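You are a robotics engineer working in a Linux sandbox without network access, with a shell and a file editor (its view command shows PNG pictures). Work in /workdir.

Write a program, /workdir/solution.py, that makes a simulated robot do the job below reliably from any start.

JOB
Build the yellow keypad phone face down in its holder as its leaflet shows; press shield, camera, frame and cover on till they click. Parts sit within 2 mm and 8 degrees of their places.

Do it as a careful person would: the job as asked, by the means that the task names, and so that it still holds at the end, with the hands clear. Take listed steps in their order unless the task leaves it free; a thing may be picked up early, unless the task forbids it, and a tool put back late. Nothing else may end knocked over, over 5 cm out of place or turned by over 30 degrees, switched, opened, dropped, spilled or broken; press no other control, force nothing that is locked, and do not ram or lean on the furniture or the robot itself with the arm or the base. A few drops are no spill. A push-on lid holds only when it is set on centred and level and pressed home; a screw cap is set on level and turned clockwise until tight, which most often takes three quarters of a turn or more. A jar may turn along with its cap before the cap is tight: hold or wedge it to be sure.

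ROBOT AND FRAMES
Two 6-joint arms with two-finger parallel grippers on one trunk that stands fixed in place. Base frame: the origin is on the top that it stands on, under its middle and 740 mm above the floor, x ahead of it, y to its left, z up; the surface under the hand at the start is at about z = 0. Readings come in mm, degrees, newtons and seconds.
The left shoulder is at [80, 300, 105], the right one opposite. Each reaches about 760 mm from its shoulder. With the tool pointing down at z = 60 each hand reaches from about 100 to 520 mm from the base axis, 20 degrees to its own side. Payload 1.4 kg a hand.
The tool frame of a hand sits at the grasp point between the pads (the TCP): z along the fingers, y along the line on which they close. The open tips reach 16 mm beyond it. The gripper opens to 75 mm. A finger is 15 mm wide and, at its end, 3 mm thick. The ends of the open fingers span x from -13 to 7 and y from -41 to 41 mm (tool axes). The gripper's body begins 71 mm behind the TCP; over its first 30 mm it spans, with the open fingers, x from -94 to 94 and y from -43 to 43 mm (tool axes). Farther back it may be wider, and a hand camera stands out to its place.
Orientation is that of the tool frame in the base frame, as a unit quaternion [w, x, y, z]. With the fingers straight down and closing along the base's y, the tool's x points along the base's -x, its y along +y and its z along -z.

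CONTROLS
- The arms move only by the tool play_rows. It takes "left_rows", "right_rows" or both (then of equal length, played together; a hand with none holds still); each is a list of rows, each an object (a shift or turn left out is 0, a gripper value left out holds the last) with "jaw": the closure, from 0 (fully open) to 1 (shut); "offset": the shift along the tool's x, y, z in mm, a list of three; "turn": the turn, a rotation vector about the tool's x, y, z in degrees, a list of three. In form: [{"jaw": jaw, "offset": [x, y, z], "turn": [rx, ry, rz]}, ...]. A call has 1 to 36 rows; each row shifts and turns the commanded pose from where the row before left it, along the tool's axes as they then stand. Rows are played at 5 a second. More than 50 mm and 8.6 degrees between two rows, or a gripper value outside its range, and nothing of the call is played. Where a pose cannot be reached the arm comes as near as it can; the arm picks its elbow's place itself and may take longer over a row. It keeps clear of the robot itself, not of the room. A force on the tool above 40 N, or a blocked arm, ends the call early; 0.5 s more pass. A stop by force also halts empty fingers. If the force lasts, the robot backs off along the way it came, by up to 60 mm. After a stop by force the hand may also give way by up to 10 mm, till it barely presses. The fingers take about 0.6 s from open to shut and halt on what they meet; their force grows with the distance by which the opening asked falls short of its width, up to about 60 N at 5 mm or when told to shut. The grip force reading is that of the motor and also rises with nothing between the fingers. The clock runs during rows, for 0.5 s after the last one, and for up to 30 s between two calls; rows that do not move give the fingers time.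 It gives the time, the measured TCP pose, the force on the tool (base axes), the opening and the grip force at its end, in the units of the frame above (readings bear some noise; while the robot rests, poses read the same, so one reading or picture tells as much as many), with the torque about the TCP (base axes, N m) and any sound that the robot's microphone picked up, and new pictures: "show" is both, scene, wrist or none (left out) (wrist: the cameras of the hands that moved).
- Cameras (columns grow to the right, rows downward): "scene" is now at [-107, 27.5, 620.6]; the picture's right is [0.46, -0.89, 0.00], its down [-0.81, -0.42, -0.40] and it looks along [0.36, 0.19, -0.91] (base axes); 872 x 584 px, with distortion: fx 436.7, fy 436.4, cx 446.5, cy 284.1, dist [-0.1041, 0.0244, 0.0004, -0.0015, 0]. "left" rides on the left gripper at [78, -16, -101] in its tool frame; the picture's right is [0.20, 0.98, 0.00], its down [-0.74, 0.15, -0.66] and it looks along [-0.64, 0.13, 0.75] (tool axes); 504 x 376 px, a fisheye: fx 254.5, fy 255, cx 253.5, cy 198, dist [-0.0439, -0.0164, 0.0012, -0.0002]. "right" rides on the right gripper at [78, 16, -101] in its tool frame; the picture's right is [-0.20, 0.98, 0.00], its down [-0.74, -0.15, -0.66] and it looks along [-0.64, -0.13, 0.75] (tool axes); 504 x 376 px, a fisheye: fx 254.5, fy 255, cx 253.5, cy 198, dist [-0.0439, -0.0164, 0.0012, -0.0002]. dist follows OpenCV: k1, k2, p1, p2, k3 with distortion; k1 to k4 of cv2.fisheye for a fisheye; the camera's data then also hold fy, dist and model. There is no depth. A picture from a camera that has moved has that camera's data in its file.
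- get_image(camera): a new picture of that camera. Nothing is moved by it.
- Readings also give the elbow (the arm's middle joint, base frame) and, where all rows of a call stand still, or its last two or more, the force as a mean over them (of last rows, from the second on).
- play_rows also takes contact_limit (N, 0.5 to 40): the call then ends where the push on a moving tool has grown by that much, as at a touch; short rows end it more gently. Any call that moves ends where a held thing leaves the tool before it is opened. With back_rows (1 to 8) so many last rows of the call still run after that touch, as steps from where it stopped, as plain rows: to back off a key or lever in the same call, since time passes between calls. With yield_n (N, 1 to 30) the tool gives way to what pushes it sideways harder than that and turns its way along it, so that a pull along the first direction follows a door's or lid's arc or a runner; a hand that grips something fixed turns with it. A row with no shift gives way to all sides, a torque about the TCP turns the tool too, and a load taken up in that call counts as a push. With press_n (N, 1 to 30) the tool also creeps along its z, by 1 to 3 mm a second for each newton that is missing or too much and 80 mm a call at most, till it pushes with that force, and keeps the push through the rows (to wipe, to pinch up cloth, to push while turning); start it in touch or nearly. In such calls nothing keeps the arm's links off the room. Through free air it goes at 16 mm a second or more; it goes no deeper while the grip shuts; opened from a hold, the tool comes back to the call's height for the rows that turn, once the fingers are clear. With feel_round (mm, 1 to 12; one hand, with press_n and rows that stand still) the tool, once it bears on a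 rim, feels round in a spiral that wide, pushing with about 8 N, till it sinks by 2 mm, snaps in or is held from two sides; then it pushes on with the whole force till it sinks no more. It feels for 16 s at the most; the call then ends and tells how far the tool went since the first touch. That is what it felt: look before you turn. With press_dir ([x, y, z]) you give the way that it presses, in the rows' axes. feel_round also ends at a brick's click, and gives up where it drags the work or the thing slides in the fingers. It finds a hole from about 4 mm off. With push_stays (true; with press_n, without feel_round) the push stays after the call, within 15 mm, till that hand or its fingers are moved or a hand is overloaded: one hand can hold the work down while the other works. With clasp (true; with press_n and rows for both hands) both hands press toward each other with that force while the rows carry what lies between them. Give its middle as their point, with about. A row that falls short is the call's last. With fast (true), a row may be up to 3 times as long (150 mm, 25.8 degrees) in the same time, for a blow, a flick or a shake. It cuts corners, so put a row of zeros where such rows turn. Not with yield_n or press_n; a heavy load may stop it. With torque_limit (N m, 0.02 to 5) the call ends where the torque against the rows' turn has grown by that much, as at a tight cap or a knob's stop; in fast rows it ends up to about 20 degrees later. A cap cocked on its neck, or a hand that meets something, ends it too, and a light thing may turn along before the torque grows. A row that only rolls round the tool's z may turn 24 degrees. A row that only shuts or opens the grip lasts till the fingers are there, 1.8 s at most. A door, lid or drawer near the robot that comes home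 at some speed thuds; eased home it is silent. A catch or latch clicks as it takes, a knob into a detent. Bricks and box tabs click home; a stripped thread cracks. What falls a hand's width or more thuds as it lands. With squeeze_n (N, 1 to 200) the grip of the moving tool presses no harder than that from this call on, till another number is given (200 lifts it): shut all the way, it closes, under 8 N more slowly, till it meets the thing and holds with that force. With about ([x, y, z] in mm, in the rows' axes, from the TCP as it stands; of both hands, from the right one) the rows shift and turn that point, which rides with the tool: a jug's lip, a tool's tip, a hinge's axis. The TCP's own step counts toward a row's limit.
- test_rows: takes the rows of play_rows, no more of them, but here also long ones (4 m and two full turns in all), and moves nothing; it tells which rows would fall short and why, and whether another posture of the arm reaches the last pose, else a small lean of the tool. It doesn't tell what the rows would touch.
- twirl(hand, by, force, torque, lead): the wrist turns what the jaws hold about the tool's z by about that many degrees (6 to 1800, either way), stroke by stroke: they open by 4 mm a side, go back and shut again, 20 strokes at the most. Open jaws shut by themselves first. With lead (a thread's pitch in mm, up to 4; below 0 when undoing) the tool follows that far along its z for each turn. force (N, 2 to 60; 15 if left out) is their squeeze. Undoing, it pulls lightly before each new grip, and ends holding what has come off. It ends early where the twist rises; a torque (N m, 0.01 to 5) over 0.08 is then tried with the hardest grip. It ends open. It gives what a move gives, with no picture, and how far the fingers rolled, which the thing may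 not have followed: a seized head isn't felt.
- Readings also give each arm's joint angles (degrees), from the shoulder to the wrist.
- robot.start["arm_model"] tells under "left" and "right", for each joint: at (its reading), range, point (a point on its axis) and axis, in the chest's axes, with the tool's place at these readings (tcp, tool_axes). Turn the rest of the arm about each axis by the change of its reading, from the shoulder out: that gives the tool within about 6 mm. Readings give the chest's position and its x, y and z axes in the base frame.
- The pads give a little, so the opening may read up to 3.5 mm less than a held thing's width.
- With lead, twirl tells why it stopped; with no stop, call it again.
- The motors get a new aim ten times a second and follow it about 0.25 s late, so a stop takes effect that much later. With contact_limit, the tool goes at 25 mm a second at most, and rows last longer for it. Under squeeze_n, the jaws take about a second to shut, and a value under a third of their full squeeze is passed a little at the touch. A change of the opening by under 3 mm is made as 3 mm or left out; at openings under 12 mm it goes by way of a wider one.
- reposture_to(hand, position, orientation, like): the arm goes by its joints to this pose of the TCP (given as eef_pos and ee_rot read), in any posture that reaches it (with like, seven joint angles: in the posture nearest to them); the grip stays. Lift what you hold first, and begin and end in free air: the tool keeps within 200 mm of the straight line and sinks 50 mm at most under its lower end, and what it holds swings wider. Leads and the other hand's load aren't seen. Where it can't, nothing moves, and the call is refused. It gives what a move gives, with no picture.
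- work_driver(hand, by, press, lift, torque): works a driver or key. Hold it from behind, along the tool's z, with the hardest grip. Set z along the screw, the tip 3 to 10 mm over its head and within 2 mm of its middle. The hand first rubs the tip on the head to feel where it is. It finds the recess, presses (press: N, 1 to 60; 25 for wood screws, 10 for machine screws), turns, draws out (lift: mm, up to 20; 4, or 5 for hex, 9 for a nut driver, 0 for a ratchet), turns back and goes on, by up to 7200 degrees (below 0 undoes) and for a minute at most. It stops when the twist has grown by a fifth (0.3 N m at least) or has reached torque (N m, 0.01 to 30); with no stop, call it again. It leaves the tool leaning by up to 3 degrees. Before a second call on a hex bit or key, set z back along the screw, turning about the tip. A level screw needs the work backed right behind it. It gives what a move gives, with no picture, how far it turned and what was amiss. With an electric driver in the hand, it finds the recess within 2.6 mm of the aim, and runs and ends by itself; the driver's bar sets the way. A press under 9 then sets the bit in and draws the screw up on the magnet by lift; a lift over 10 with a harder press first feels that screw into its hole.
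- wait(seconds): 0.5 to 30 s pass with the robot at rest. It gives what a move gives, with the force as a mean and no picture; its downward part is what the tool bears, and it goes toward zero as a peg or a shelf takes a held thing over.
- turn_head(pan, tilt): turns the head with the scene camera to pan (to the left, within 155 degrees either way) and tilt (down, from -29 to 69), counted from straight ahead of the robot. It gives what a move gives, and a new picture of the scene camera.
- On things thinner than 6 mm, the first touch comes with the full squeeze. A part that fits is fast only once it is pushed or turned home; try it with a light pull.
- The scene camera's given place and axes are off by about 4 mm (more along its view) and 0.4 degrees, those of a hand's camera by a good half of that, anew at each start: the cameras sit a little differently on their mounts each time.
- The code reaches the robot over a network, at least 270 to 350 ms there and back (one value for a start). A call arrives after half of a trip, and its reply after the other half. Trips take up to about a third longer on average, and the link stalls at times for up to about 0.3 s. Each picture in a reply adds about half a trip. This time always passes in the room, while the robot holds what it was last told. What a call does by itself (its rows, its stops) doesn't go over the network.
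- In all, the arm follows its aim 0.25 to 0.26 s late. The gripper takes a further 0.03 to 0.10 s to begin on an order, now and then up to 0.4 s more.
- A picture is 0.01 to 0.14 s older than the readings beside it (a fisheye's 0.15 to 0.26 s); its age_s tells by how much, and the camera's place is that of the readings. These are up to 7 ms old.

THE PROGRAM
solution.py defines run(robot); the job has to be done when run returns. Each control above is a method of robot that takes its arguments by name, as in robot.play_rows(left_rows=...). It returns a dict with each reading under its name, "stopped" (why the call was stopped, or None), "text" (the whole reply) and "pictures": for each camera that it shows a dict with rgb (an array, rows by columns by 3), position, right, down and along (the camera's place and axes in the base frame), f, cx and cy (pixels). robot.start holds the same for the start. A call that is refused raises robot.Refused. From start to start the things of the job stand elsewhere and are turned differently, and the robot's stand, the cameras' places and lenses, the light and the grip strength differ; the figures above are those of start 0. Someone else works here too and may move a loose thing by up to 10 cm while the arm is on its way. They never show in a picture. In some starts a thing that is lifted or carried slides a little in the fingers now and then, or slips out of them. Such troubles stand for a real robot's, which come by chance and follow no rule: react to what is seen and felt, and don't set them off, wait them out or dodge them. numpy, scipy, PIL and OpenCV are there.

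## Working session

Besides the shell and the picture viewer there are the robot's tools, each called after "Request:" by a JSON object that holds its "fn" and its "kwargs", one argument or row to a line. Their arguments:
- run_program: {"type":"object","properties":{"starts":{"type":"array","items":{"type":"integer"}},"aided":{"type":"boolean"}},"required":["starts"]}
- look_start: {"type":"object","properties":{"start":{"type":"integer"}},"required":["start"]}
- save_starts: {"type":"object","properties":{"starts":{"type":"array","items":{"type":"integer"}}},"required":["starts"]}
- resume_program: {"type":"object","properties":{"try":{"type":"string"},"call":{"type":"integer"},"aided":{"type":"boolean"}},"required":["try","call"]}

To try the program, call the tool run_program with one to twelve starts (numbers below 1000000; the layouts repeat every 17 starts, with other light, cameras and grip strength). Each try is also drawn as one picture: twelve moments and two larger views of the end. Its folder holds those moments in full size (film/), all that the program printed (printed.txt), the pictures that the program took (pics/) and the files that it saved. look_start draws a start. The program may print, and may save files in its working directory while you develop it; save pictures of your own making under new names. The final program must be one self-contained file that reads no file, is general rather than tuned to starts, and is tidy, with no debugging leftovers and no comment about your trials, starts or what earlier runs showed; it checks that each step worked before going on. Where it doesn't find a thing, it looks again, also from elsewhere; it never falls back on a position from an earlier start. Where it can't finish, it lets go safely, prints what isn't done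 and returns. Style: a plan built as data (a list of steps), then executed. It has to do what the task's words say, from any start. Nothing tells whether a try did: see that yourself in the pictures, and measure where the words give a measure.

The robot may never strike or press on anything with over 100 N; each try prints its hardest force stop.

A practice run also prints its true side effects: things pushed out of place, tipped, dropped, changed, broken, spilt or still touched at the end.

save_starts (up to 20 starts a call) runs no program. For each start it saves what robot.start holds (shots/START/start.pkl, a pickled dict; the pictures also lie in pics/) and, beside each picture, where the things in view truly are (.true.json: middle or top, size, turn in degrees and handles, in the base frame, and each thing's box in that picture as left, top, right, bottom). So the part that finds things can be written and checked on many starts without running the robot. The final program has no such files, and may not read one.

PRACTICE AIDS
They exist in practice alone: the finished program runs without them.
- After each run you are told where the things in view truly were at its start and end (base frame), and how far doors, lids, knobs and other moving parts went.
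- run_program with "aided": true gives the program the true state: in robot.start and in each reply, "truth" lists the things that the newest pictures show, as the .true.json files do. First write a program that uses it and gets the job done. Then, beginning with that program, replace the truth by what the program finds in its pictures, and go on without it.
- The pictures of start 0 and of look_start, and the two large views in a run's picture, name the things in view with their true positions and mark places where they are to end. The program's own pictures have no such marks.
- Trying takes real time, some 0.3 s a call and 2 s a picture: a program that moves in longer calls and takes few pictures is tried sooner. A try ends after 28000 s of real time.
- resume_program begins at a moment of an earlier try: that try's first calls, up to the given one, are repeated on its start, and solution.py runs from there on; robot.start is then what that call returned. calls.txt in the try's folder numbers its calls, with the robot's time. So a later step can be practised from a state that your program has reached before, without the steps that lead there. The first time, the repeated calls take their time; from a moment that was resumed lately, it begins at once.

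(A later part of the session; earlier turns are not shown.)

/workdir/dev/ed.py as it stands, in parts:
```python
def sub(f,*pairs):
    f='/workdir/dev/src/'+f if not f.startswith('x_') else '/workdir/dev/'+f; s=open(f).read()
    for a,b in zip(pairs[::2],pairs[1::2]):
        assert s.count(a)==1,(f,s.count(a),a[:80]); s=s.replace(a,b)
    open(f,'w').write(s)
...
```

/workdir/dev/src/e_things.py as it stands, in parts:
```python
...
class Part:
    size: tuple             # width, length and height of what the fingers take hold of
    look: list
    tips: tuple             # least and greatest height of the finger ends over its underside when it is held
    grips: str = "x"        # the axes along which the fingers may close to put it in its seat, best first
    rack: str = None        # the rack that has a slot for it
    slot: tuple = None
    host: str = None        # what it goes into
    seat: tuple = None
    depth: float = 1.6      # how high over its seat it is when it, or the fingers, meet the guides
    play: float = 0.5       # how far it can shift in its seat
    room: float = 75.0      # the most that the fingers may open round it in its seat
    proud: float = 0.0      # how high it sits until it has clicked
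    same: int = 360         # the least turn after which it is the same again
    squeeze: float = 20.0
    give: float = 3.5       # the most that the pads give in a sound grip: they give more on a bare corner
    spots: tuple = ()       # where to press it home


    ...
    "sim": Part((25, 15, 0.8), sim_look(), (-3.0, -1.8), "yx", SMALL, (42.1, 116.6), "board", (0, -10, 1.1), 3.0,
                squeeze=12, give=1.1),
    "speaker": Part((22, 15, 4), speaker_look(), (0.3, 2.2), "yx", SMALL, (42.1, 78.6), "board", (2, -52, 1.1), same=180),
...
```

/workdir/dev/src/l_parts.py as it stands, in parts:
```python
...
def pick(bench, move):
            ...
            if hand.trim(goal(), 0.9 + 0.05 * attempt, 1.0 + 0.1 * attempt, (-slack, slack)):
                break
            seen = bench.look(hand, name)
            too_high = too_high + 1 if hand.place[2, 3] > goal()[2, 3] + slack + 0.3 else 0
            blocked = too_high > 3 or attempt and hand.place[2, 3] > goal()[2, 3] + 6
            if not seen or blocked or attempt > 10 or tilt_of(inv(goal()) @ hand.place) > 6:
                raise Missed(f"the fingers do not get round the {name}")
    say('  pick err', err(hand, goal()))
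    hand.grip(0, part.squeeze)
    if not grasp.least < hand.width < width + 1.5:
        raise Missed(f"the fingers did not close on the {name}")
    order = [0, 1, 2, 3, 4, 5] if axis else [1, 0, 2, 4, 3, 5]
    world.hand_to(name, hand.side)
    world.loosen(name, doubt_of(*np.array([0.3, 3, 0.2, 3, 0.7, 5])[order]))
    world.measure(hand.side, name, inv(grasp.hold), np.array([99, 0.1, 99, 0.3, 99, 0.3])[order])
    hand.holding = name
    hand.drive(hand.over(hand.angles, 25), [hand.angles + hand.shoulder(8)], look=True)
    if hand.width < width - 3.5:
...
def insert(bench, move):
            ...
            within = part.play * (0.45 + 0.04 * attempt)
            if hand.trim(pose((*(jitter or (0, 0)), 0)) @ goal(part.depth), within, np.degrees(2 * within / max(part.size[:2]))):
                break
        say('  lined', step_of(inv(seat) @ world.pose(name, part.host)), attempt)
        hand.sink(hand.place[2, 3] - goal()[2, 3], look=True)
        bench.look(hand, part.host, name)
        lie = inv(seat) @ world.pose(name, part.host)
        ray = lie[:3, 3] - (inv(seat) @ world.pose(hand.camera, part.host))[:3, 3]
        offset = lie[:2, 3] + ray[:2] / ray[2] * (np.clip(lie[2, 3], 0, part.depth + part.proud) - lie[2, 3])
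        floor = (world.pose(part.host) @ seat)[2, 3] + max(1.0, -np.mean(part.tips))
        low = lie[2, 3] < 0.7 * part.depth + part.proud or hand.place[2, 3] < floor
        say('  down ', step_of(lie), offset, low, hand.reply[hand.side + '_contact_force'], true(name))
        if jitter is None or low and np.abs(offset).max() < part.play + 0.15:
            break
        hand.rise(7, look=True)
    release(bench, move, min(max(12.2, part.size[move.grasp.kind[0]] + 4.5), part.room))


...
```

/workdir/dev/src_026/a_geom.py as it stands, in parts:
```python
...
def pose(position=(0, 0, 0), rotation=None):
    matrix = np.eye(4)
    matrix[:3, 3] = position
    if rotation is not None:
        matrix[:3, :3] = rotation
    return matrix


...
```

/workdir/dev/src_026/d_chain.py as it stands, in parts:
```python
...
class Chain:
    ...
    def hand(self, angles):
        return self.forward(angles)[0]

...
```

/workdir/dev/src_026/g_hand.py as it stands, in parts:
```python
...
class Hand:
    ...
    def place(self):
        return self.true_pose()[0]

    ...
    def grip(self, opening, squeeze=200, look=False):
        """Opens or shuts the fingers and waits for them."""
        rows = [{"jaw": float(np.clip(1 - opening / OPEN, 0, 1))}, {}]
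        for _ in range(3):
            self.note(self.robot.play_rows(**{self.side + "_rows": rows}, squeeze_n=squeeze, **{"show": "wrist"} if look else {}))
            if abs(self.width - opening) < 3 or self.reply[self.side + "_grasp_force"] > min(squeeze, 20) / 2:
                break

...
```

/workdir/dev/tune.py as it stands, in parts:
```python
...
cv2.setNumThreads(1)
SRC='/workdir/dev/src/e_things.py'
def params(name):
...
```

```bash
cd /workdir/dev; cat src/0_head.py src/f_map.py src/h_sight.py src/i_bench.py src/x_dev.py 2>/dev/null; cat x_dev.py
```

```text
"""Builds the yellow keypad phone face down in its holder, in the order of its leaflet.

Drawn models of the parts are aligned with the cameras' pictures. A Kalman filter holds the poses of all
things together with the errors of the arms' readings, so each look also calibrates the arm that took it.
Lengths are in mm, angles in degrees and forces in N.
"""
import contextlib
import copy
import functools
import itertools
from collections import Counter, deque
from dataclasses import dataclass, replace

import cv2
import numpy as np
from scipy.spatial.transform import Rotation
# ---------------------------------------------------------------- the map


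def doubt_of(*sigmas):
    return np.diag(np.array(sigmas, float) ** 2)


class Map:
    """Where everything is: a tree of frames and the errors of the arms' readings, under one Kalman filter.

    A frame's error is a small step in its own axes. The frame None is the robot's base.
    """

    def __init__(self):
        self.state, self.cov = np.zeros(0), np.zeros((0, 0))
        self.slots, self.parents, self.places, self.arms = {}, {}, {}, {}

    def reserve(self, name, doubt):
        """Gives a name its slot in the state, with errors that depend on nothing else."""
        if name not in self.slots:
            self.slots[name] = slice(len(self.state), len(self.state) + len(doubt))
            self.state, self.cov = np.pad(self.state, (0, len(doubt))), np.pad(self.cov, (0, len(doubt)))
        slot = self.slots[name]
        self.cov[slot], self.cov[:, slot] = 0, 0
        self.cov[slot, slot] = doubt
        return slot

    def put(self, name, parent, place, doubt):
        self.reserve(name, doubt)
        self.parents[name], self.places[name] = parent, place

    def forget(self, name):
        del self.parents[name], self.places[name]

    def children(self, name):
        return [child for child, parent in self.parents.items() if parent == name]

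    def locate(self, name):
        """A frame's pose, and how its error depends on the state."""
        slope = np.zeros((6, len(self.state)))
        if name is None:
            return np.eye(4), slope
        if name in self.arms:
            place, slope[:, self.slots[name]] = self.arms[name].true_pose()
            return place, slope
        outer, slope = self.locate(self.parents[name])
        slope = adjoint(inv(self.places[name])) @ slope
        slope[:, self.slots[name]] += np.eye(6)
        return outer @ self.places[name], slope

    def between(self, outer, name):
        (origin, outer_slope), (place, slope) = self.locate(outer), self.locate(name)
        place = inv(origin) @ place
        return place, slope - adjoint(inv(place)) @ outer_slope

    def pose(self, name, outer=None):
        return self.between(outer, name)[0]

    def hand_to(self, name, parent):
        """From now on the frame rides with another parent."""
        place, slope = self.between(parent, name)
        change = np.eye(len(self.state))
        change[self.slots[name]] = slope
        self.cov = change @ self.cov @ change.T
        self.parents[name], self.places[name] = parent, place

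    def loosen(self, name, doubt):
        self.cov[self.slots[name], self.slots[name]] += doubt

    def fade(self, indices, share, doubt):
        """Some errors are partly drawn anew."""
        self.state[indices] *= share
        self.cov[indices] *= share
        self.cov[:, indices] *= share
        self.cov[indices, indices] += (1 - share * share) * doubt

    def learn(self, slope, doubt, step, information):
        """Takes in a finding: something with this slope and doubt was corrected by `step` on that information."""
        gain = self.cov @ slope.T @ np.linalg.inv(doubt)
        self.cov = self.cov - gain @ (doubt - np.linalg.inv(np.linalg.inv(doubt) + information)) @ gain.T
        self.cov = (self.cov + self.cov.T) / 2
        self.state += gain @ step
        for name in self.places:
            self.places[name] = self.places[name] @ nudge(self.state[self.slots[name]])
            self.state[self.slots[name]] = 0

    def measure(self, outer, name, place, sigmas):
        """Takes in that a frame has this pose in another, within so much on each axis."""
        guess, slope = self.between(outer, name)
        doubt = slope @ self.cov @ slope.T + 1e-6 * np.eye(6)
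        information = np.linalg.inv(doubt_of(*sigmas))
        step = np.linalg.solve(np.linalg.inv(doubt) + information, information @ step_of(inv(guess) @ place))
        self.learn(slope, doubt, step, information)
# ---------------------------------------------------------------- looking

VIEW_DOUBT = doubt_of(0.12, 0.12, 0.2, 0.12, 0.12, 0.06)     # what no single picture can get better than
RANGE_DOUBT = 0.004                                          # and the same for its distance, as a share


def assemble(world, name, without=None):
    """The prisms of a thing with all that lies on it."""
    prisms = list(LOOKS[name])
    for child in world.children(name):
        if child != without:
            place = world.places[child]
            prisms += moved(assemble(world, child, without), *place[:3, 3], yaw_of(place))
    return prisms


def stack_of(world, name):
    """All that a thing lies in or on, from the bottom up, and the thing itself."""
    return (stack_of(world, world.parents[name]) if world.parents[name] in LOOKS else []) + [name]


def root_of(world, name):
    return stack_of(world, name)[0]


def cover_of(world, picture, name):
    """The pixels that a thing may cover."""
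    shape = Shape(assemble(world, name))
    corners = [(x, y, z) for x in (shape.low[0] - 1, shape.high[0] + 1) for y in (shape.low[1] - 1, shape.high[1] + 1)
               for z in (0, shape.high[2])]
    return picture.outline(carry(world.pose(name, picture.camera), corners))


def observe(world, picture, name, hidden, without=None, least=0.36, slack=None, over=None):
    """Aligns a thing's model with a picture and, if they match, tells the map. Returns the fit.

    With `slack`, a thing that is not where the map expects it is taken to have moved by about so much.
    `over` names what is behind a held thing.
    """
    shape = Shape(assemble(world, name, without))
    guess, slope = world.between(picture.camera, name)
    eye = inv(guess)[:3, 3]
    doubt = slope @ world.cov @ slope.T + VIEW_DOUBT + np.pad(np.outer(eye, eye), (0, 3)) * RANGE_DOUBT ** 2
    span = np.clip(220, 1.7 * eye[2], 4 * abs(eye[2]))
    low, high = np.maximum(shape.low, eye - span), np.minimum(shape.high, eye + span)
    if eye[2] < 20 or (high - low)[:2].min() < 3:
        return Fit(guess, np.zeros((6, 6)))
    pixel = np.linalg.norm(eye - np.clip(eye * (1, 1, 0), low + (high - low) / 4, high - (high - low) / 4)) / picture.focal[0]
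    cell = max(0.7 * pixel, np.sqrt(np.prod((high - low)[:2]) / 60000))
    if without:
        hidden = hidden | cover_of(world, picture, without)
    root = over or root_of(world, name)
    backdrop = None if root == name else (Shape(assemble(world, root, name)), world.pose(root, picture.camera))
    start, reach = guess, 3 * np.sqrt(doubt[0, 0] + doubt[1, 1] + doubt[2, 2] / 2)
    if reach > 9 * cell:
        turns = 2 * np.sqrt(doubt[5, 5]) * np.linspace(-1, 1, 5) if doubt[5, 5] > 2 else [0]
        for _, start in search(picture, shape, guess, reach, turns, max(2 * cell, reach / 30), hidden):
            pass
    if reach > 4 * cell:
        start = fit(picture, shape, guess, doubt, 2 * cell, start, hidden, (low, high), backdrop, 6).place
    found = fit(picture, shape, guess, doubt, cell, start, hidden, (low, high), backdrop)
    step = step_of(inv(guess) @ found.place)
    found.surprise = np.sqrt(step @ np.linalg.solve(doubt, step))
    if slack is not None and found.seen > 0.15 and (found.match < least or found.surprise > 4.5):
        world.loosen(name, slack)
        return observe(world, picture, name, hidden, without, least, over=over)
    found.taken = found.match > least and found.seen > 0.15 and found.surprise < 7
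    if found.taken:
        world.learn(slope, doubt, step, found.information)
    return found


def observe_fingers(world, hand):
    """Learns how the hand's camera sits on its mount from the look of the empty fingers."""
    picture, shape = hand.picture(), Shape(fingers_look(hand.width), FINGER_SECTIONS[0, 0])
    guess, slope = world.between(hand.camera, hand.side + " fingers")
    doubt = slope @ world.cov @ slope.T + doubt_of(0.15, 0.1, 0.25, 0.02, 0.02, 0.02)
    window = ((-10, -hand.width / 2 - 12), (42, hand.width / 2 + 12))
    found = fit(picture, shape, guess, doubt, 1.2, window=window)
    found = fit(picture, shape, guess, doubt, 0.5, found.place, window=window)
    if found.match > 0.8:
        world.learn(slope, doubt, step_of(inv(guess) @ found.place), found.information)
    return found


def fixture_at(world, place, margin):
    """The holder or rack that a pose lies on or close by, or None."""
    gaps = {name: (np.abs((inv(world.pose(name)) @ place)[:2, 3]) - LOOKS[name][0][0].max(0)).max() for name in FIXTURES}
    name = min(gaps, key=gaps.get)
    return name if gaps[name] < margin else None


def radius_of(name):
    return np.hypot(*PARTS[name].size[:2]) / 2


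def underside(name, inset=0.0):
    """A grid of points over a part's underside."""
    x, y = np.meshgrid(*(np.linspace(inset - size / 2, size / 2 - inset, 2 + int(size / 2)) for size in PARTS[name].size[:2]))
    return np.c_[x.ravel(), y.ravel(), np.zeros(x.size)]


class Relief:
    """How high the things on the map stand over the table, each a millimetre wider than it is."""
    CORNER, CELL = np.array([0.0, -750.0]), 0.5

    def __init__(self, world, *without):
        self.heights = np.zeros((3000, 1400), np.float32)
        places = {name: world.pose(name) for name in LOOKS if name in world.places and not {*without} & {*stack_of(world, name)}}
        tops = [carry(places[name], np.c_[outline, np.full(len(outline), high)]) for name in places for outline, _, high, _ in LOOKS[name]]
        for top in sorted(tops, key=lambda top: top[:, 2].max()):
            corners = np.round((top[:, :2] - self.CORNER) / self.CELL * 16).astype(np.int32)
            cv2.fillPoly(self.heights, [corners], float(top[:, 2].max()), shift=4)
        self.heights = cv2.dilate(self.heights, cv2.getStructuringElement(cv2.MORPH_ELLIPSE, (5, 5)))

    def gaps(self, place, points):
        """How high some points of a frame lie over the relief."""
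        points = carry(place, points)
        x, y = np.clip(np.round((points[:, :2] - self.CORNER) / self.CELL), 0, np.array(self.heights.shape[::-1]) - 1).astype(int).T
        return points[:, 2] - self.heights[y, x]
# ---------------------------------------------------------------- moving and looking

CLEAR = 56.0            # height at which the finger ends travel over the work
HIGH = 115.0            # height at which they clear everything else on the table
SLID = doubt_of(1.5, 0.02, 1.0, 0.05, 3, 0.05)      # in the hand's frame
SHIFTED = doubt_of(1.5, 1.5, 1.0, 3, 3, 3)


class Bench:
    """The two hands and the map, with the moves and looks that all steps share."""

    def __init__(self, robot):
        self.robot, self.world = robot, Map()
        self.hands = [Hand(robot, self.world, side) for side in ("left", "right")]
        self.active = None

    def park(self, hand):
        way = 1 if hand.side == "left" else -1
        up = hand.over(hand.angles, max(0.0, HIGH - hand.place[2, 3]))
        hand.drive(hand.stance(hand_pose((240, 485 * way, 150), 45 * way, 25)), [up])
        if self.active is hand:
            self.active = None

    def make_way(self, hand):
        if self.active not in (None, hand):
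            self.park(self.active)

    def cramped(self, place):
        """Whether the gripper's body is close to the foot of an arm with the hand in this pose."""
        return place[2, 3] < 100 and min(hand.distance(carry(place, (0, 0, 100))) for hand in self.hands) < 200

    def reaches(self, hand, goal):
        if not hand.reaches(goal):
            return False
        if self.cramped(goal):
            self.make_way(hand)
            return hand.permits(goal)
        return True

    def travel(self, hand, goal, rise, **options):
        """Up, across and down to some height over a pose, with the other hand out of the way."""
        self.make_way(hand)
        self.active, here, there = hand, hand.place, hand.stance(goal)
        cruise = HIGH if self.cramped(here) or self.cramped(goal) else np.clip(max(here[2, 3], goal[2, 3]), CLEAR, HIGH)
        stops = [hand.over(hand.angles, max(0.0, cruise - here[2, 3])), hand.over(there, max(rise, cruise - goal[2, 3]))]
        near = np.linalg.norm((goal - here)[:2, 3]) < 45 and here[2, 3] > goal[2, 3] + rise - 14 and not self.cramped(goal)
        hand.drive(hand.over(there, rise), [] if near else stops, look=True, **options)

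    def hover(self, point, height, roll=0):
        """Points the nearer hand at a point from some height over it, as steeply as it can. Returns that hand."""
        for hand in sorted(self.hands, key=lambda hand: hand.distance(point) - 60 * (hand is self.active)):
            for pitch in (0, 5, 10, -10, 15, 20, -20, 25, 30, 35, 40):
                goal = hand_pose(point, hand.bearing(point), pitch) @ flat(0, 0, height / np.cos(np.radians(pitch)), roll)
                if self.reaches(hand, goal):
                    self.travel(hand, goal, 0, opening=OPEN)
                    return hand
        raise Trouble("no hand gets over that place")

    def circle(self, hand):
        """Rolls the wrist to either side, and yields before and after each turn: the camera has then moved."""
        middle = hand.angles
        yield
        for side in (1, -1):
            angles = middle + 40 * side * ROLL
            if self.reaches(hand, hand.true_pose(angles)[0]):
                hand.drive(angles, look=True)
                yield

    def view(self, hand):
        """A picture of the hand's camera, whose place is corrected by the fixtures that it shows."""
        picture = hand.picture()
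        picture.hidden |= grow(picture.fingers, 2)
        for name in FIXTURES:
            observe(self.world, picture, name, None)
        picture.place = self.world.pose(picture.camera)
        return picture

    def sight(self, hand, names, slack=None):
        """Looks with a hand's camera at things and at what they lie on. Returns the fit of each."""
        world, picture = self.world, hand.picture()
        hidden = grow(picture.fingers, 2).astype(np.uint8)
        if hand.holding:
            hidden |= cover_of(world, picture, hand.holding)
        lying = [name for name in names if name != hand.holding]
        stack = stack_of(world, lying[0]) if lying else [None]
        for lower, upper in zip(stack, stack[1:]):
            observe(world, picture, lower, hidden, without=upper if len(lying) == 1 and stack[0] == "holder" else None)
        fits = {name: observe(world, picture, name, hidden, slack=slack) for name in lying}
        if hand.holding in names:
            turned = adjoint(world.pose(hand.side, hand.holding))
            fits[hand.holding] = observe(world, picture, hand.holding, grow(picture.fingers, 1).astype(np.uint8),
                                         slack=turned @ SLID @ turned.T, over=stack[0])
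        return fits

    def look(self, hand, *names, slack=None):
        """Tells whether all these things are seen where they should be, unless they are out of view."""
        return all(found.taken or found.seen < 0.15 for found in self.sight(hand, names, slack).values())

    def fingertip(self, name, spot, hands=None):
        """The hand that best reaches a spot on a thing with its shut fingers, and its pose in the thing's frame."""
        point = carry(self.world.pose(name), spot)
        options = [(hand, hand_pose(point, hand.bearing(point), pitch) @ pose((6.4 if pitch else 1, 0, 0)))
                   for hand in hands or self.hands for pitch in range(0, 31, 5)]
        costs = [tilt_of(goal) + hand.stretch(goal) + 4 * (hand is not self.active) for hand, goal in options]
        for hand, goal in (options[index] for index in np.argsort(costs)):
            if self.reaches(hand, goal):
                return hand, inv(self.world.pose(name)) @ goal
        raise Trouble(f"no hand reaches the {name}")

    def touch(self, hand, name, stand):
        """Sets the shut fingers gently on a thing, with the hand in this pose of the thing's frame."""
        def goal():
            return self.world.pose(name) @ stand

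        self.travel(hand, goal(), 24, opening=0, squeeze_n=10)
        if not self.look(hand, name):
            raise Trouble(f"the {name} is not to be seen")
        hand.drive(hand.stance(goal()) + hand.shoulder(6), look=True)
        for _ in range(3):
            self.look(hand, name)
            if hand.trim(goal(), 0.8, 10):
                break
        hand.sink(hand.place[2, 3] - goal()[2, 3] + 1, look=True)
        self.look(hand, name)
        say('  touch', name, err(hand, goal()), hand.reply[hand.side + '_contact_force'])

    def feel(self, hand, name, stand, within):
        """Takes in that the hand bears on something, and so stands as high as this pose in a thing's frame."""
        error = hand.place[2, 3] - (self.world.pose(name) @ stand)[2, 3]
        say('  feel', name, error)
        if abs(error) < within:
            place = inv(self.world.pose(name)) @ raised(hand.place, -error)
            self.world.measure(name, hand.side, place, (99, 99, 0.2, 99, 99, 99))
# ---- development harness
import pickle, time, traceback, copy
np.set_printoptions(linewidth=220,suppress=True,precision=2)
NAMES={'shell':'front shell','keypad':'rubber keypad','display':'display module','earpiece':'blue earpiece','board':'circuit board','lamp':'torch lamp','motor':'vibration motor','speaker':'ringer speaker','sim':'sim card','battery':'green battery','shield':'shield can','camera':'square camera','frame':'inner frame','cover':'battery cover'}
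CAP=globals().get("CAP",800); WALL=[]; LOG=[]; TRUTH={}; LINES=[]
def slim(o):
    d={k:v for k,v in o.items() if k!='pictures'}
    d['pictures']={c:dict(p,rgb=cv2.imencode('.png',np.asarray(p['rgb']))[1].tobytes()) for c,p in (o.get('pictures') or {}).items()}
    return d
def say(*a):
    LINES.append('[%d] '%(len(LOG)-1)+' '.join(('%.2f'%x if isinstance(x,float) else str(x)) for x in a))
class Spy:
    def __init__(s,robot):
        s._r=robot; s.start=robot.start; s.Refused=robot.Refused; LOG.append(('start',{},slim(robot.start))); s._t(robot.start)
    def _t(s,o):
        for t in o.get('truth') or []: TRUTH[t['name']]=t
    def __getattr__(s,n):
        def f(**k):
            if len(LOG)>CAP: raise SystemError('call cap')
            t0=time.time(); o=getattr(s._r,n)(**k); WALL.append(time.time()-t0); LOG.append((n,k,slim(o))); s._t(o); return o
        return f
OBS=[]; T0=time.time()
_observe=observe
def observe(world,picture,name,hidden,without=None,*a,**k):
    g=world.pose(name,picture.camera); snap=(dict(world.parents),dict(world.places)); n0=len(LINES)
    f=_observe(world,picture,name,hidden,without,*a,**k)
    if not world.arms: return f
    OBS.append(dict(i=len(LOG)-1,camera=picture.camera,name=name,without=without,guess=g,fit=(f.place,f.information,f.match,f.seen),snap=snap,root=world.pose(root_of(world,name),picture.camera),hidden=None if hidden is None else np.packbits(hidden)))
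    if f.seen>0: say('   see',name,'m',f.match,'l',f.likeness,'v',f.seen,'s',float(getattr(f,'surprise',0)),step_of(inv(g)@f.place))
    return f
def finish():
    say('END cpu',time.process_time(),'wall in calls',sum(WALL),'all',time.time()-T0); print('calls',len(LOG),'troubles',sum('TROUBLE' in l for l in LINES)-1)
    open('lines.txt','w').write('\n'.join(LINES)+'\n'); pickle.dump((LOG,OBS),open('log.pkl','wb'))
def tpose(t): return flat(*t['centre'][:2],t['foot_top_z'][0],t['yaw'])
def sounds(o): return [l for l in o['text'].split('\n') if not l.startswith(('left','right','time','chest','head'))]
def err(h,goal): return np.r_[h.place[:3,3]-goal[:3,3],rotvec(h.place[:3,:3]@goal[:3,:3].T)]
def true(name):
    t=TRUTH.get(NAMES.get(name.split()[0]),{}); return [t.get(k) for k in('centre','foot_top_z','yaw','tilt')]
_run=run
def experiment(robot): _run(robot)
def run(real):
    robot=Spy(real)
    try: experiment(robot)
    except Exception: print(traceback.format_exc()[-500:]); say(traceback.format_exc())
    finish()
```

```bash
cd /workdir/dev; cat x_sim.py; cat ed.py; cat simtr.py; ls ../; ls ../runs 2>/dev/null | tail -5
```

```text
CAP=330
def experiment(robot):
    job=Job(robot); bench,world=job.bench,job.world
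    job.survey(); observe(world,bench.view(bench.hover(world.pose('sim')[:3,3],HIGH)),'sim',None)
    part=PARTS['sim']
    class Done(Exception): pass
    def tr(): 
        t=TRUTH['sim card']; return f"z{t['foot_top_z']} t{t['tilt']}"
    rng=np.random.default_rng(int(abs(robot.start['left_eef_pos'][0])*10))
    for axis in 'yxyx':
        part.tips=(-3.0,-1.8)
        pl=Planner(bench,'sim'); src=world.pose('sim'); best=None
        for g in pl.grasps(src,False):
            if g.kind[0]!='xy'.index(axis): continue
            for h in bench.hands:
                c=g.cost+pl.awkwardness(h,src@g.hold)
                if c<(best[0] if best else 999) and h.reaches(src@g.hold): best=(c,g,h)
        c,g,hand=best; g.clearance=3; move=Move('sim',hand,g,None)
        def stop(*a,**k): raise Done()
        hand.grip=stop
        try: pick(bench,move)
        except Done: pass
        except Trouble as t: say('TRIAL trouble',t); del hand.grip; hand.rise(20); continue
        del hand.grip
        for tips in (-5,)*5:
            for sq in rng.permutation([0.3,1.0]).tolist():
                for _ in range(3):
                    if hand.trim(world.pose('sim')@raised(g.hold,tips+5),0.5,1.0,(-0.5,0.5)): break
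                    bench.look(hand,'sim')
                e=err(hand,world.pose('sim')@g.hold); side=(inv(hand.place)@world.pose('sim'))[1,3]
                W=part.size[g.kind[0]]
                def jaw(o,**k): hand.note(robot.play_rows(**{hand.side+'_rows':[{'jaw':1-o/OPEN},{}]},squeeze_n=200,**k))
                jaw(W-sq+3.2); w0=hand.width-(W-sq+3.2); jaw(W-sq,show='wrist'); a0=f"e{w0:.1f} w{hand.width} f{hand.reply[hand.side+'_grasp_force']} {tr()} > "
                hand.grip(0,12,look=True); a=a0+f"w{hand.width} f{hand.reply[hand.side+'_grasp_force']} {tr()}"
                hand.grip(g.opening,look=True); was=world.pose('sim')
                if TRUTH['sim card']['tilt']>20 or TRUTH['sim card']['foot_top_z'][0]<12: say('TRIAL',axis,e[2],'p',int(tilt_of(g.hold)),'sq',sq,'off',side,'|',a,'LOST',tr()); return
                world.loosen('sim',doubt_of(1.5,1.5,0,0,0,3)); bench.look(hand,'sim')
                say('TRIAL',axis,e[2],'p',int(tilt_of(g.hold)),'sq',sq,'off',side,'|',a,'| moved',step_of(inv(was)@world.pose('sim'))[[0,1,5]].round(1))
        hand.rise(25)
def sub(f,*pairs):
    f='/workdir/dev/src/'+f if not f.startswith('x_') else '/workdir/dev/'+f; s=open(f).read()
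    for a,b in zip(pairs[::2],pairs[1::2]):
        assert s.count(a)==1,(f,s.count(a),a[:80]); s=s.replace(a,b)
    open(f,'w').write(s)
def between(f,a,b,new):
    f='/workdir/dev/src/'+f; s=open(f).read(); i=s.index(a); j=s.index(b,i) if b else len(s); open(f,'w').write(s[:i]+new+s[j:])
import pickle,sys,re
for r in sys.argv[1:]:
    L=pickle.load(open(f'/workdir/runs/{r}/log.pkl','rb'))[0]
    lines=open(f'/workdir/runs/{r}/lines.txt').read().split('\n')
    a=[int(re.match(r'\[(\d+)',l)[1]) for l in lines if re.search(r'(left|right) sim kind',l)]
    print('==',r)
    for a0 in a[:2]:
      side='left' if any(l.startswith(f'[{a0}] left sim') for l in lines) else 'right'
      out=[]
      for i in range(a0+1,min(a0+18,len(L))):
        n,k,o=L[i]; t=[t for t in o.get('truth') or [] if t['name']=='sim card']
        if side+'_width' not in o: continue
        if o[side+'_width']>26 and i<a0+12 and not out and L[i+1][2].get(side+'_width',99)>26: continue
        out.append(f"{i}:w{o[side+'_width']} f{o[side+'_grasp_force']}"+(f" z{t[0]['foot_top_z']} t{t[0]['tilt']}" if t else ''))
      print('  ',' | '.join(out[:9]))
__pycache__
dev
pics
runs
shots
solution.py
start0
tmp
032_start29
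032_start4
033_start1
033_start26
033_start4
```

```bash
cd /workdir/dev; cat > e_tmp.py <<'EOF'
from ed import *
sub('e_things.py',
'''    give: float = 3.5       # the most that the pads give in a sound grip: they give more on a bare corner
''','''    give: float = 3.5       # the most that the pads give in a sound grip: they give more on a bare corner
    card: bool = False      # so light and thin that one finger alone would flick it away
''',
'''squeeze=12, give=1.1),''','''squeeze=12, give=1.1, card=True),''')
sub('l_parts.py',
'''    hand.grip(0, part.squeeze)
''','''    for spare in (3.6, 0.3, 3.5, 0.1) if part.card else ():     # centres it between the fingers
        hand.grip(width + spare)
    hand.grip(0, part.squeeze)
''',
'''        offset = lie[:2, 3] + ray[:2] / ray[2] * (np.clip(lie[2, 3], 0, part.depth + part.proud) - lie[2, 3])
        floor = (world.pose(part.host) @ seat)[2, 3] + max(1.0, -np.mean(part.tips))
        low = lie[2, 3] < 0.7 * part.depth + part.proud or hand.place[2, 3] < floor
''','''        offset = lie[:2, 3] + ray[:2] / ray[2] * (np.clip(lie[2, 3], 0, part.depth + part.proud + 2 * part.card) - lie[2, 3])
        floor = (world.pose(part.host) @ seat)[2, 3] + 1.0
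        low = lie[2, 3] < 0.7 * part.depth + part.proud + 2.5 * part.card or hand.place[2, 3] < floor
''')
EOF
python e_tmp.py; for r in 029_start20 029_start22 029_start23 029_start26 029_start27 029_start28; do echo == $r; awk '/===== fit sim/,/===== fit speaker/' ../runs/$r/lines.txt | grep -v "   see" | cut -c1-230; done
```

```text
== 029_start20
[302] ===== fit sim
[302] right sim kind (1, 270, 0) hold [ -0.9   0.   -2.4   0.    0.  180. ] open 27 clear 4.21 to board [  0.  -10.    1.1   0.    0.    0. ] tip 0.00 cost 27.65
[305]   pick err [-0.01 -0.2  -0.15  0.    0.03  0.17]
[307]   in hand [-0.6   0.   -0.35  0.08  0.25 -0.11] 14.20
[308]   in hand [-0.54  0.02 -0.43  0.17 -0.13 -0.32] 14.20
[312]   lined [-0.92  1.04 10.28  0.96  1.01 -0.26] 2
[313]   down  [-0.36 -0.2   2.73 -0.23 -0.09 -0.19] [-0.36 -0.2 ] True [-0.7, -1.7, 3.4] [[335.0, -131.0, 33.0], [32.0, 35.0], -90.0, 7]
[319] RESULT sim [ 0.16  0.09 -0.05  1.6   0.6  -0.25] misfit 0.21 3 [[336.0, -131.0, 29.0], [29.0, 30.0], -90.0, 0]
[319] ===== fit speaker
== 029_start22
[330] ===== fit sim
[330] right sim kind (0, 90, 0) hold [ 0.    0.9  -1.84  3.93 -3.93 89.94] open 37 clear 4.53 to board [  0.  -10.    1.1   0.    0.    0. ] tip 0.00 cost 26.50
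[335]   pick err [-0.58  0.28  0.39  0.81  0.09 -0.1 ]
[337]   in hand [-0.74  0.03  0.28 -0.06  0.13  0.07] 24.30
[338]   in hand [-0.66  0.04  0.2  -0.09  0.01  0.09] 24.30
[341]   lined [-0.87  0.92  8.27  1.21  0.87 -0.03] 1
[342]   down  [-0.07 -0.03  3.55  0.22  0.28 -0.13] [0.02 0.43] True [-1.8, -2.4, 4.0] [[334.0, -80.0, 34.0], [33.0, 35.0], -89.0, 3]
[348] RESULT sim [ 0.17  0.21 -0.19  1.9   1.53 -0.27] misfit 0.23 3 [[336.0, -81.0, 29.0], [29.0, 30.0], -90.0, 0]
[348] ===== fit speaker
== 029_start23
[327] ===== fit sim
[327] right sim kind (0, 90, 0) hold [ 0.    0.89 -1.29  7.85 -7.85 89.75] open 37 clear 4.32 to board [  0.  -10.    1.1   0.    0.    0. ] tip 0.00 cost 28.52
[333]   pick err [ 0.41 -0.66 -0.01  0.07 -0.1  -0.19]
[335]   in hand [ 0.18 -0.   -0.2   0.09 -0.25 -0.13] 24.20
[336]   in hand [ 0.13 -0.   -0.22  0.19 -0.16 -0.25] 24.20
[343]   lined [-0.76  1.37  8.61  1.14  0.72 -0.23] 5
[344]   down  [-0.24  0.81  3.83  0.16  0.01 -0.18] [-0.12  1.64] True [-2.9, -1.1, 3.3] [[334.0, -130.0, 35.0], [33.0, 36.0], -91.0, 3]
[351]   lined [-1.11  1.58 10.56  1.04  0.78 -0.17] 6
[352]   down  [-0.37  0.58  3.62 -0.4  -0.27 -0.09] [-0.28  1.19] True [-2.9, -0.7, 3.6] [[334.0, -130.0, 35.0], [33.0, 36.0], -91.0, 4]
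[357]   lined [-1.02  2.25 11.43  0.96  0.4  -0.11] 4
[358]   down  [-0.16  1.05  3.61 -0.61 -0.69 -0.05] [-0.06  1.65] True [-2.9, -1.3, 3.8] [[334.0, -130.0, 34.0], [33.0, 36.0], -91.0, 4]
[360]   lined [-0.63  0.22  7.63 -0.21 -0.21  0.01] 1
[361]   down  [-0.21 -0.46  3.77 -1.19 -0.88  0.1 ] [-0.09  0.28] True [-1.9, -0.7, 3.7] [[333.0, -130.0, 34.0], [33.0, 36.0], -91.0, 4]
[367] RESULT sim [ 0.06  0.28 -0.15  2.11  0.88 -0.06] misfit 0.16 3 [[335.0, -131.0, 29.0], [29.0, 30.0], -90.0, 0]
[367] ===== fit speaker
== 029_start26
[322] ===== fit sim
[322] right sim kind (0, 90, 0) hold [ 0.   0.9 -2.4  0.   0.  90. ] open 37 clear 4.43 to board [  0.  -10.    1.1   0.    0.    0. ] tip 0.00 cost 18.22
[327]   pick err [-0.83 -0.64 -0.45  0.02  0.31  0.15]
[328] TROUBLE the fingers did not close on the sim
[334]  confirm sim 0.92 [ 378.4  -208.6    13.23   -1.76    1.17  -92.26] 1.89 3 [[376.0, -208.0, 13.0], [13.0, 14.0], -92.0, 0]
[334]  FOUND sim small rack [ 378.39 -208.6    12.97   -0.04    0.02  -92.28] [[376.0, -208.0, 13.0], [13.0, 14.0], -92.0, 0]
[334] right sim kind (1, 270, 0) hold [ -0.9   0.   -2.9   0.    0.  180. ] open 27 clear 3.96 to board [  0.  -10.    1.1   0.    0.    0. ] tip 0.00 cost 27.01
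[340]   pick err [-0.37  0.49  0.   -0.34 -0.28 -0.39]
[342]   in hand [ 0.45  0.02  0.08 -0.02  0.42 -0.01] 14.30
[343]   in hand [ 0.46  0.03  0.11 -0.03  0.2  -0.02] 14.30
[345]   lined [-1.22  0.68 10.23  0.66  0.93  0.12] 0
[346]   down  [-1.03  0.28  3.48 -0.24 -0.33  0.13] [-1.35  0.34] True [-1.5, -2.5, 3.0] [[335.0, -29.0, 33.0], [33.0, 34.0], -90.0, 0]
[351]   lined [-1.31  0.78 10.56  0.42  0.36  0.13] 4
[352]   down  [-0.06 -0.44  2.13 -0.6  -0.99  0.07] [-0.06 -0.44] True [-1.6, -1.3, 2.9] [[334.0, -30.0, 31.0], [31.0, 32.0], -90.0, 1]
[358] RESULT sim [-0.12  0.44 -0.07  1.22  1.36  0.26] misfit 0.32 3 [[335.0, -30.0, 29.0], [29.0, 30.0], -90.0, 0]
[358] ===== fit speaker
== 029_start27
[358] ===== fit sim
[358] left sim kind (0, 90, 1) hold [  0.     3.49   1.27  27.41 -27.41  86.94] open 37 clear 4.30 to board [  0.  -10.    1.1   0.    0.    0. ] tip 0.00 cost 60.99
[364]   pick err [ 0.81 -0.82 -0.29 -0.63 -0.2   0.41]
[366]   in hand [ 0.58 -0.   -0.97 -0.08 -0.21  0.09] 24.30
[367]   in hand [ 0.47  0.01 -1.02 -0.09 -0.35  0.05] 24.30
[373]   lined [ 0.82  1.37 10.15  0.97 -0.75 -0.11] 4
[374]   down  [ 0.05 -0.08  2.48 -0.43  0.09 -0.21] [ 0.05 -0.08] False [-3.8, 0.8, 3.8] [[336.0, 170.0, 32.0], [32.0, 33.0], -91.0, 0]
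[375]   lined [ 0.55  1.03  7.77  0.55 -0.48 -0.21] 0
[376]   down  [ 0.03  0.23  2.48 -0.46  0.12 -0.2 ] [0.03 0.23] False [-2.2, 0.5, 3.0] [[336.0, 170.0, 32.0], [32.0, 33.0], -91.0, 0]
[381]   lined [ 1.    2.15 11.68  0.96 -1.05 -0.46] 4
[382]   down  [-0.21  0.58  2.51 -0.59 -0.03 -0.47] [-0.21  0.58] False [-1.6, 0.9, 2.4] [[336.0, 170.0, 32.0], [32.0, 33.0], -91.0, 0]
[387]   lined [ 0.13  0.68  8.82  0.27 -0.58 -0.53] 4
[388]   down  [-0.44 -0.36  2.53 -0.91  0.14 -0.51] [-0.44 -0.36] False [-2.4, 1.3, 3.6] [[335.0, 170.0, 32.0], [32.0, 33.0], -91.0, 1]
[397]   lined [ 0.82  2.   11.26  0.65 -0.6  -0.56] 7
[398]   down  [-0.22  0.76  2.49 -0.89  0.37 -0.48] [-0.22  0.76] False [-3.1, 2.4, 3.0] [[337.0, 170.0, 32.0], [32.0, 33.0], -91.0, 1]
[404] RESULT sim [-0.12  0.04 -0.18  1.29  0.6  -1.13] misfit -0.01 3 [[336.0, 170.0, 29.0], [29.0, 30.0], -90.0, 0]
[404] ===== fit speaker
== 029_start28
[386] ===== fit sim
[386] right sim kind (1, 270, 0) hold [ -0.9   0.   -2.4   0.    0.  180. ] open 27 clear 4.16 to board [  0.  -10.    1.1   0.    0.    0. ] tip 0.00 cost 31.64
[390]   pick err [-0.2   0.08  0.23 -0.05 -0.06 -0.21]
[392]   in hand [-0.17  0.03  0.39 -0.06  0.31  0.02] 14.00
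[393]   in hand [-0.19  0.05  0.43 -0.2  -0.04  0.13] 14.00
[397]   lined [-1.07  0.9  10.44  0.72  0.84  0.09] 2
[398]   down  [ 0.14 -0.24  1.78 -0.31 -0.31  0.01] [ 0.14 -0.24] True [-2.2, -1.4, 4.2] [[335.0, -30.0, 31.0], [30.0, 33.0], -90.0, 6]
[404] RESULT sim [ 0.03  0.12 -0.1   2.12  1.37 -0.14] misfit 0.35 3 [[335.0, -30.0, 29.0], [29.0, 30.0], -91.0, 0]
[404] ===== fit speaker
```

```bash
cd /workdir/dev; for r in 029_start24 029_start28 029_start23; do echo == $r; awk '/===== fit motor/,/===== fit lamp/' ../runs/$r/lines.txt | grep -v "   see" | cut -c1-220; done
```

```text
== 029_start24
[225] ===== fit motor
[225] right motor kind (0, 90, 0) hold [ 0.    0.89  2.71  7.85 -7.85 89.75] open 19 clear 8.42 to board [-16.   33.1   1.1   0.    0.    0. ] tip 0.00 cost 24.26
[232]   pick err [-1.08 -0.05 -0.22 -0.24  0.41 -0.32]
[234]   in hand [-1.32 -0.    0.05 -0.01  0.18 -0.  ] 6.10
[235]   in hand [-1.32  0.    0.09 -0.02  0.06 -0.01] 6.10
[241]   lined [-0.74  0.47  6.48  0.76  0.87 -0.  ] 4
[242]   down  [-0.25 -0.05  0.7   0.18  0.3  -0.  ] [-0.25 -0.05] True [-1.2, -0.9, 2.2] [[378.0, -14.0, 32.0], [30.0, 35.0], -91.0, 1]
[248] RESULT motor [-0.01 -0.18  0.78 -0.9  -1.72  0.37] misfit 1.43 3 [[378.0, -15.0, 31.0], [29.0, 34.0], -91.0, 0]
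[287] right motor kind (1, 270, 0) hold [ -1.5    0.     3.81  23.49  -0.   178.46] open 27 clear 0.30 to board [-16.   33.1   1.1   0.    0.    0. ] tip 0.00 cost 45.75
[290]   pick err [0.   0.55 0.49 1.98 1.04 0.35]
[292]   in hand [ 1.11 -0.03  0.2   0.04 -2.89  0.  ] 14.00
[293]   in hand [ 1.05 -0.05  0.23  0.08 -3.19 -0.02] 14.00
[303]   lined [-1.6   0.13  9.36  0.28  1.    0.04] 7
[304]   down  [-1.28 -0.82  1.41 -0.58  0.27  0.13] [-1.28 -0.82] False [-2.4, -1.6, 2.9] [[377.0, -13.0, 33.0], [30.0, 36.0], -90.0, 6]
[312]   lined [-1.01  0.9   7.68  0.17  0.49  0.12] 7
[313]   down  [-0.56  0.08 -0.1  -0.64 -0.    0.14] [-0.44  0.06] True [-1.8, -2.7, 1.3] [[378.0, -14.0, 32.0], [29.0, 35.0], -91.0, 9]
[317] RESULT motor [-0.12  0.49  0.1  -0.54 -4.32 -0.57] misfit 0.21 1 [[378.0, -14.0, 32.0], [29.0, 35.0], -90.0, 10]
[348] right motor kind (1, 270, 0) hold [ -1.5    0.     3.46  23.49  -0.   178.46] open 27 clear 0.30 to board [-16.   33.1   1.1   0.    0.    0. ] tip 0.00 cost 42.80
[351]   pick err [0.65 0.45 0.32 2.36 1.07 0.54]
[352] TROUBLE the fingers did not close on the motor
[357]  confirm motor 0.79 [379.09 -14.49  29.41   0.04   0.16  89.84] 0.15 3 [[379.0, -14.0, 31.0], [29.0, 34.0], -91.0, 0]
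[357]   way motor 1.22 [1.51 0.92 1.22] [35954.97 35897.15 36335.14]
[357]  FOUND motor holder [379.09 -14.49  29.77   0.     0.01  89.84] [[379.0, -14.0, 31.0], [29.0, 34.0], -91.0, 0]
[360] RESULT motor [-0.01 -0.35  0.42  1.78  2.68  0.12] misfit 0.91 3 [[379.0, -14.0, 31.0], [29.0, 34.0], -91.0, 0]
[360] ===== fit lamp
== 029_start28
[226] ===== fit motor
[226] right motor kind (0, 90, 0) hold [ 0.    0.89  2.71  7.85 -7.85 89.75] open 19 clear 8.29 to board [-16.   33.1   1.1   0.    0.    0. ] tip 0.00 cost 23.74
[233]   pick err [-0.65 -0.41 -0.52 -0.06  0.13  0.06]
[235]   in hand [-0.83  0.01 -0.45 -0.01 -0.11  0.  ] 6.00
[236]   in hand [-0.77 -0.   -0.4   0.   -0.13  0.  ] 6.00
[241]   lined [-0.72  1.   10.09  0.58  1.06  0.15] 3
[242]   down  [ 0.    0.2   1.59 -0.27  0.23  0.21] [0.  0.2] False [-2.2, -1.7, 2.6] [[378.0, -15.0, 33.0], [30.0, 35.0], -90.0, 1]
[244]   lined [-0.21  0.5   5.55  0.11  0.77  0.17] 1
[245]   down  [ 0.01  0.19  1.48 -0.47  0.15  0.23] [0.01 0.19] False [-2.1, -1.6, 1.4] [[378.0, -15.0, 33.0], [30.0, 35.0], -90.0, 1]
[247]   lined [-0.63  0.87  9.    0.52  0.98  0.2 ] 1
[248]   down  [-0.37  0.45  1.59 -0.33  0.19  0.28] [-0.37  0.45] False [-2.0, -1.9, 1.4] [[379.0, -15.0, 33.0], [30.0, 35.0], -90.0, 1]
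[255]   lined [-0.7   0.7  10.69  0.2   0.98  0.22] 6
[256]   down  [-0.23  0.24  1.26 -0.77  0.05  0.25] [-0.23  0.24] False [-3.8, -4.4, 1.4] [[379.0, -15.0, 33.0], [30.0, 35.0], -90.0, 2]
[259]   lined [-0.55  0.6   7.24 -0.29  0.49  0.26] 2
[260]   down  [ 0.03  0.05  1.52 -0.92 -0.2   0.28] [0.03 0.05] False [-2.0, -1.2, 2.0] [[378.0, -15.0, 33.0], [30.0, 36.0], -90.0, 2]
[266] RESULT motor [ 0.23 -0.01  0.89  1.33  0.76  0.99] misfit 1.68 3 [[379.0, -15.0, 31.0], [29.0, 34.0], -90.0, 0]
[266] right motor kind (1, 270, 0) hold [ -0.89   0.     4.08  15.69  -0.   179.32] open 27 clear 0.30 to small rack [-35.2 -90.1  13.    0.    0.  -45. ] tip 0.00 cost 84.09
[270]   pick err [ 0.34  0.65 -0.03  2.73  0.    0.31]
[272]   in hand [ 0.38 -0.   -0.26 -0.03 -2.98  0.04] 14.00
[278] right motor kind (0, 90, 0) hold [  0.     1.5    3.26  11.77 -11.77  89.44] open 19 clear 1.51 to board [-16.   33.1   1.1   0.    0.    0. ] tip 0.00 cost 26.57
[282]   feel motor -0.23
[283]   pick err [ 0.55  0.55  0.11  0.52 -0.07 -0.03]
[285]   in hand [-0.07 -0.    0.21  0.   -0.11  0.02] 6.00
[286]   in hand [-0.01  0.    0.19 -0.01 -0.26  0.01] 6.00
[289]   lined [-0.62  0.62  7.33  0.56  0.63 -0.16] 1
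[290]   down  [-0.04  0.1   1.3  -0.    0.06 -0.14] [-0.04  0.1 ] False [-1.8, -0.4, 2.5] [[379.0, -15.0, 32.0], [29.0, 35.0], -91.0, 2]
[291]   lined [-0.25  0.34  4.43  0.38  0.47 -0.14] 0
[292]   down  [ 0.05 -0.03  1.32  0.13  0.15 -0.09] [ 0.05 -0.03] False [-1.9, -0.6, 2.2] [[379.0, -15.0, 32.0], [29.0, 35.0], -91.0, 3]
[295]   lined [-0.75  1.29  6.9   1.04  0.83 -0.08] 2
[296]   down  [-0.23  0.59  1.86  0.39  0.17 -0.04] [-0.18  0.88] False [-1.5, -2.2, 3.5] [[380.0, -15.0, 33.0], [30.0, 35.0], -91.0, 1]
[302]   lined [-0.3   0.09  4.8   0.53  0.5  -0.  ] 5
[303]   down  [-0.15 -0.06  0.41  0.05  0.04  0.  ] [-0.15 -0.06] True [-2.1, -2.4, 0.8] [[379.0, -15.0, 31.0], [29.0, 34.0], -91.0, 2]
[309] RESULT motor [ 0.37 -0.18  0.88  1.45 -1.87  0.32] misfit 1.66 3 [[378.0, -15.0, 31.0], [29.0, 34.0], -90.0, 0]
[309] right motor kind (1, 270, 0) hold [ -1.5    0.     4.05  23.49  -0.   178.46] open 27 clear 0.30 to board [-16.   33.1   1.1   0.    0.    0. ] tip 0.00 cost 46.45
[312]   pick err [ 0.53 -0.6  -0.56  0.74  0.78  0.08]
[314]   in hand [-0.52 -0.01 -0.57  0.01 -0.83 -0.01] 14.00
[315]   in hand [-0.5  -0.01 -0.61  0.02 -0.92 -0.01] 14.00
[318]   lined [-0.56  0.62  6.35  0.4   0.33  0.23] 1
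[319]   down  [ 0.11 -0.12  0.93 -0.2  -0.26  0.24] [ 0.11 -0.12] True [-1.2, -1.9, 2.0] [[378.0, -14.0, 32.0], [29.0, 35.0], -90.0, 4]
[325] RESULT motor [ 0.21 -0.1   0.28 -0.46 -4.75  0.84] misfit 0.50 3 [[378.0, -14.0, 31.0], [29.0, 34.0], -90.0, 0]
[325] ===== fit lamp
== 029_start23
[232] ===== fit motor
[232] right motor kind (0, 90, 0) hold [ 0.   0.9  1.6  0.   0.  90. ] open 19 clear 8.51 to board [-16.   33.1   1.1   0.    0.    0. ] tip 0.00 cost 8.09
[236]   pick err [ 0.28 -0.51  0.29  0.24 -0.29  0.13]
[238]   in hand [-0.18  0.    0.12 -0.01 -0.67  0.01] 6.00
[239]   in hand [-0.23  0.01  0.15 -0.01 -0.89  0.  ] 6.00
[249]   lined [-0.31 -0.08  4.15  1.    0.82  0.09] 7
[250]   down  [ 0.45 -0.64  0.82  0.53  0.6   0.03] [ 0.45 -0.64] True [-0.2, 0.1, 3.3] [[377.0, -115.0, 33.0], [31.0, 36.0], -90.0, 0]
[256] RESULT motor [ 0.75 -0.74  0.86 -3.76 -1.42  1.48] misfit 1.86 3 [[377.0, -115.0, 32.0], [29.0, 35.0], -89.0, 5]
[256] right motor kind (0, 90, 0) hold [ 0.    0.9   1.76  0.    0.   90.  ] open 10.50 clear 0.30 to board [-16.   33.1   1.1   0.    0.    0. ] tip 0.00 cost 25.27
[264]   pick err [ 0.93  0.18  0.13  0.65 -1.72  0.03]
[266]   in hand [ 0.77  0.01  0.15 -0.01 -1.66  0.  ] 6.00
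[267]   in hand [ 0.75  0.01  0.22 -0.01 -1.93  0.02] 6.00
[276]   lined [-0.58  0.8   4.99  1.23  0.54  0.03] 7
[277]   down  [ 0.18 -0.41  0.75  0.38  0.06 -0.01] [ 0.18 -0.41] True [-0.4, -0.8, 2.2] [[377.0, -115.0, 32.0], [30.0, 35.0], -90.0, 2]
[283] RESULT motor [ 0.4  -0.33  0.19 -0.51 -0.13  0.49] misfit 0.38 3 [[377.0, -115.0, 31.0], [29.0, 34.0], -90.0, 0]
[283] ===== fit lamp
```

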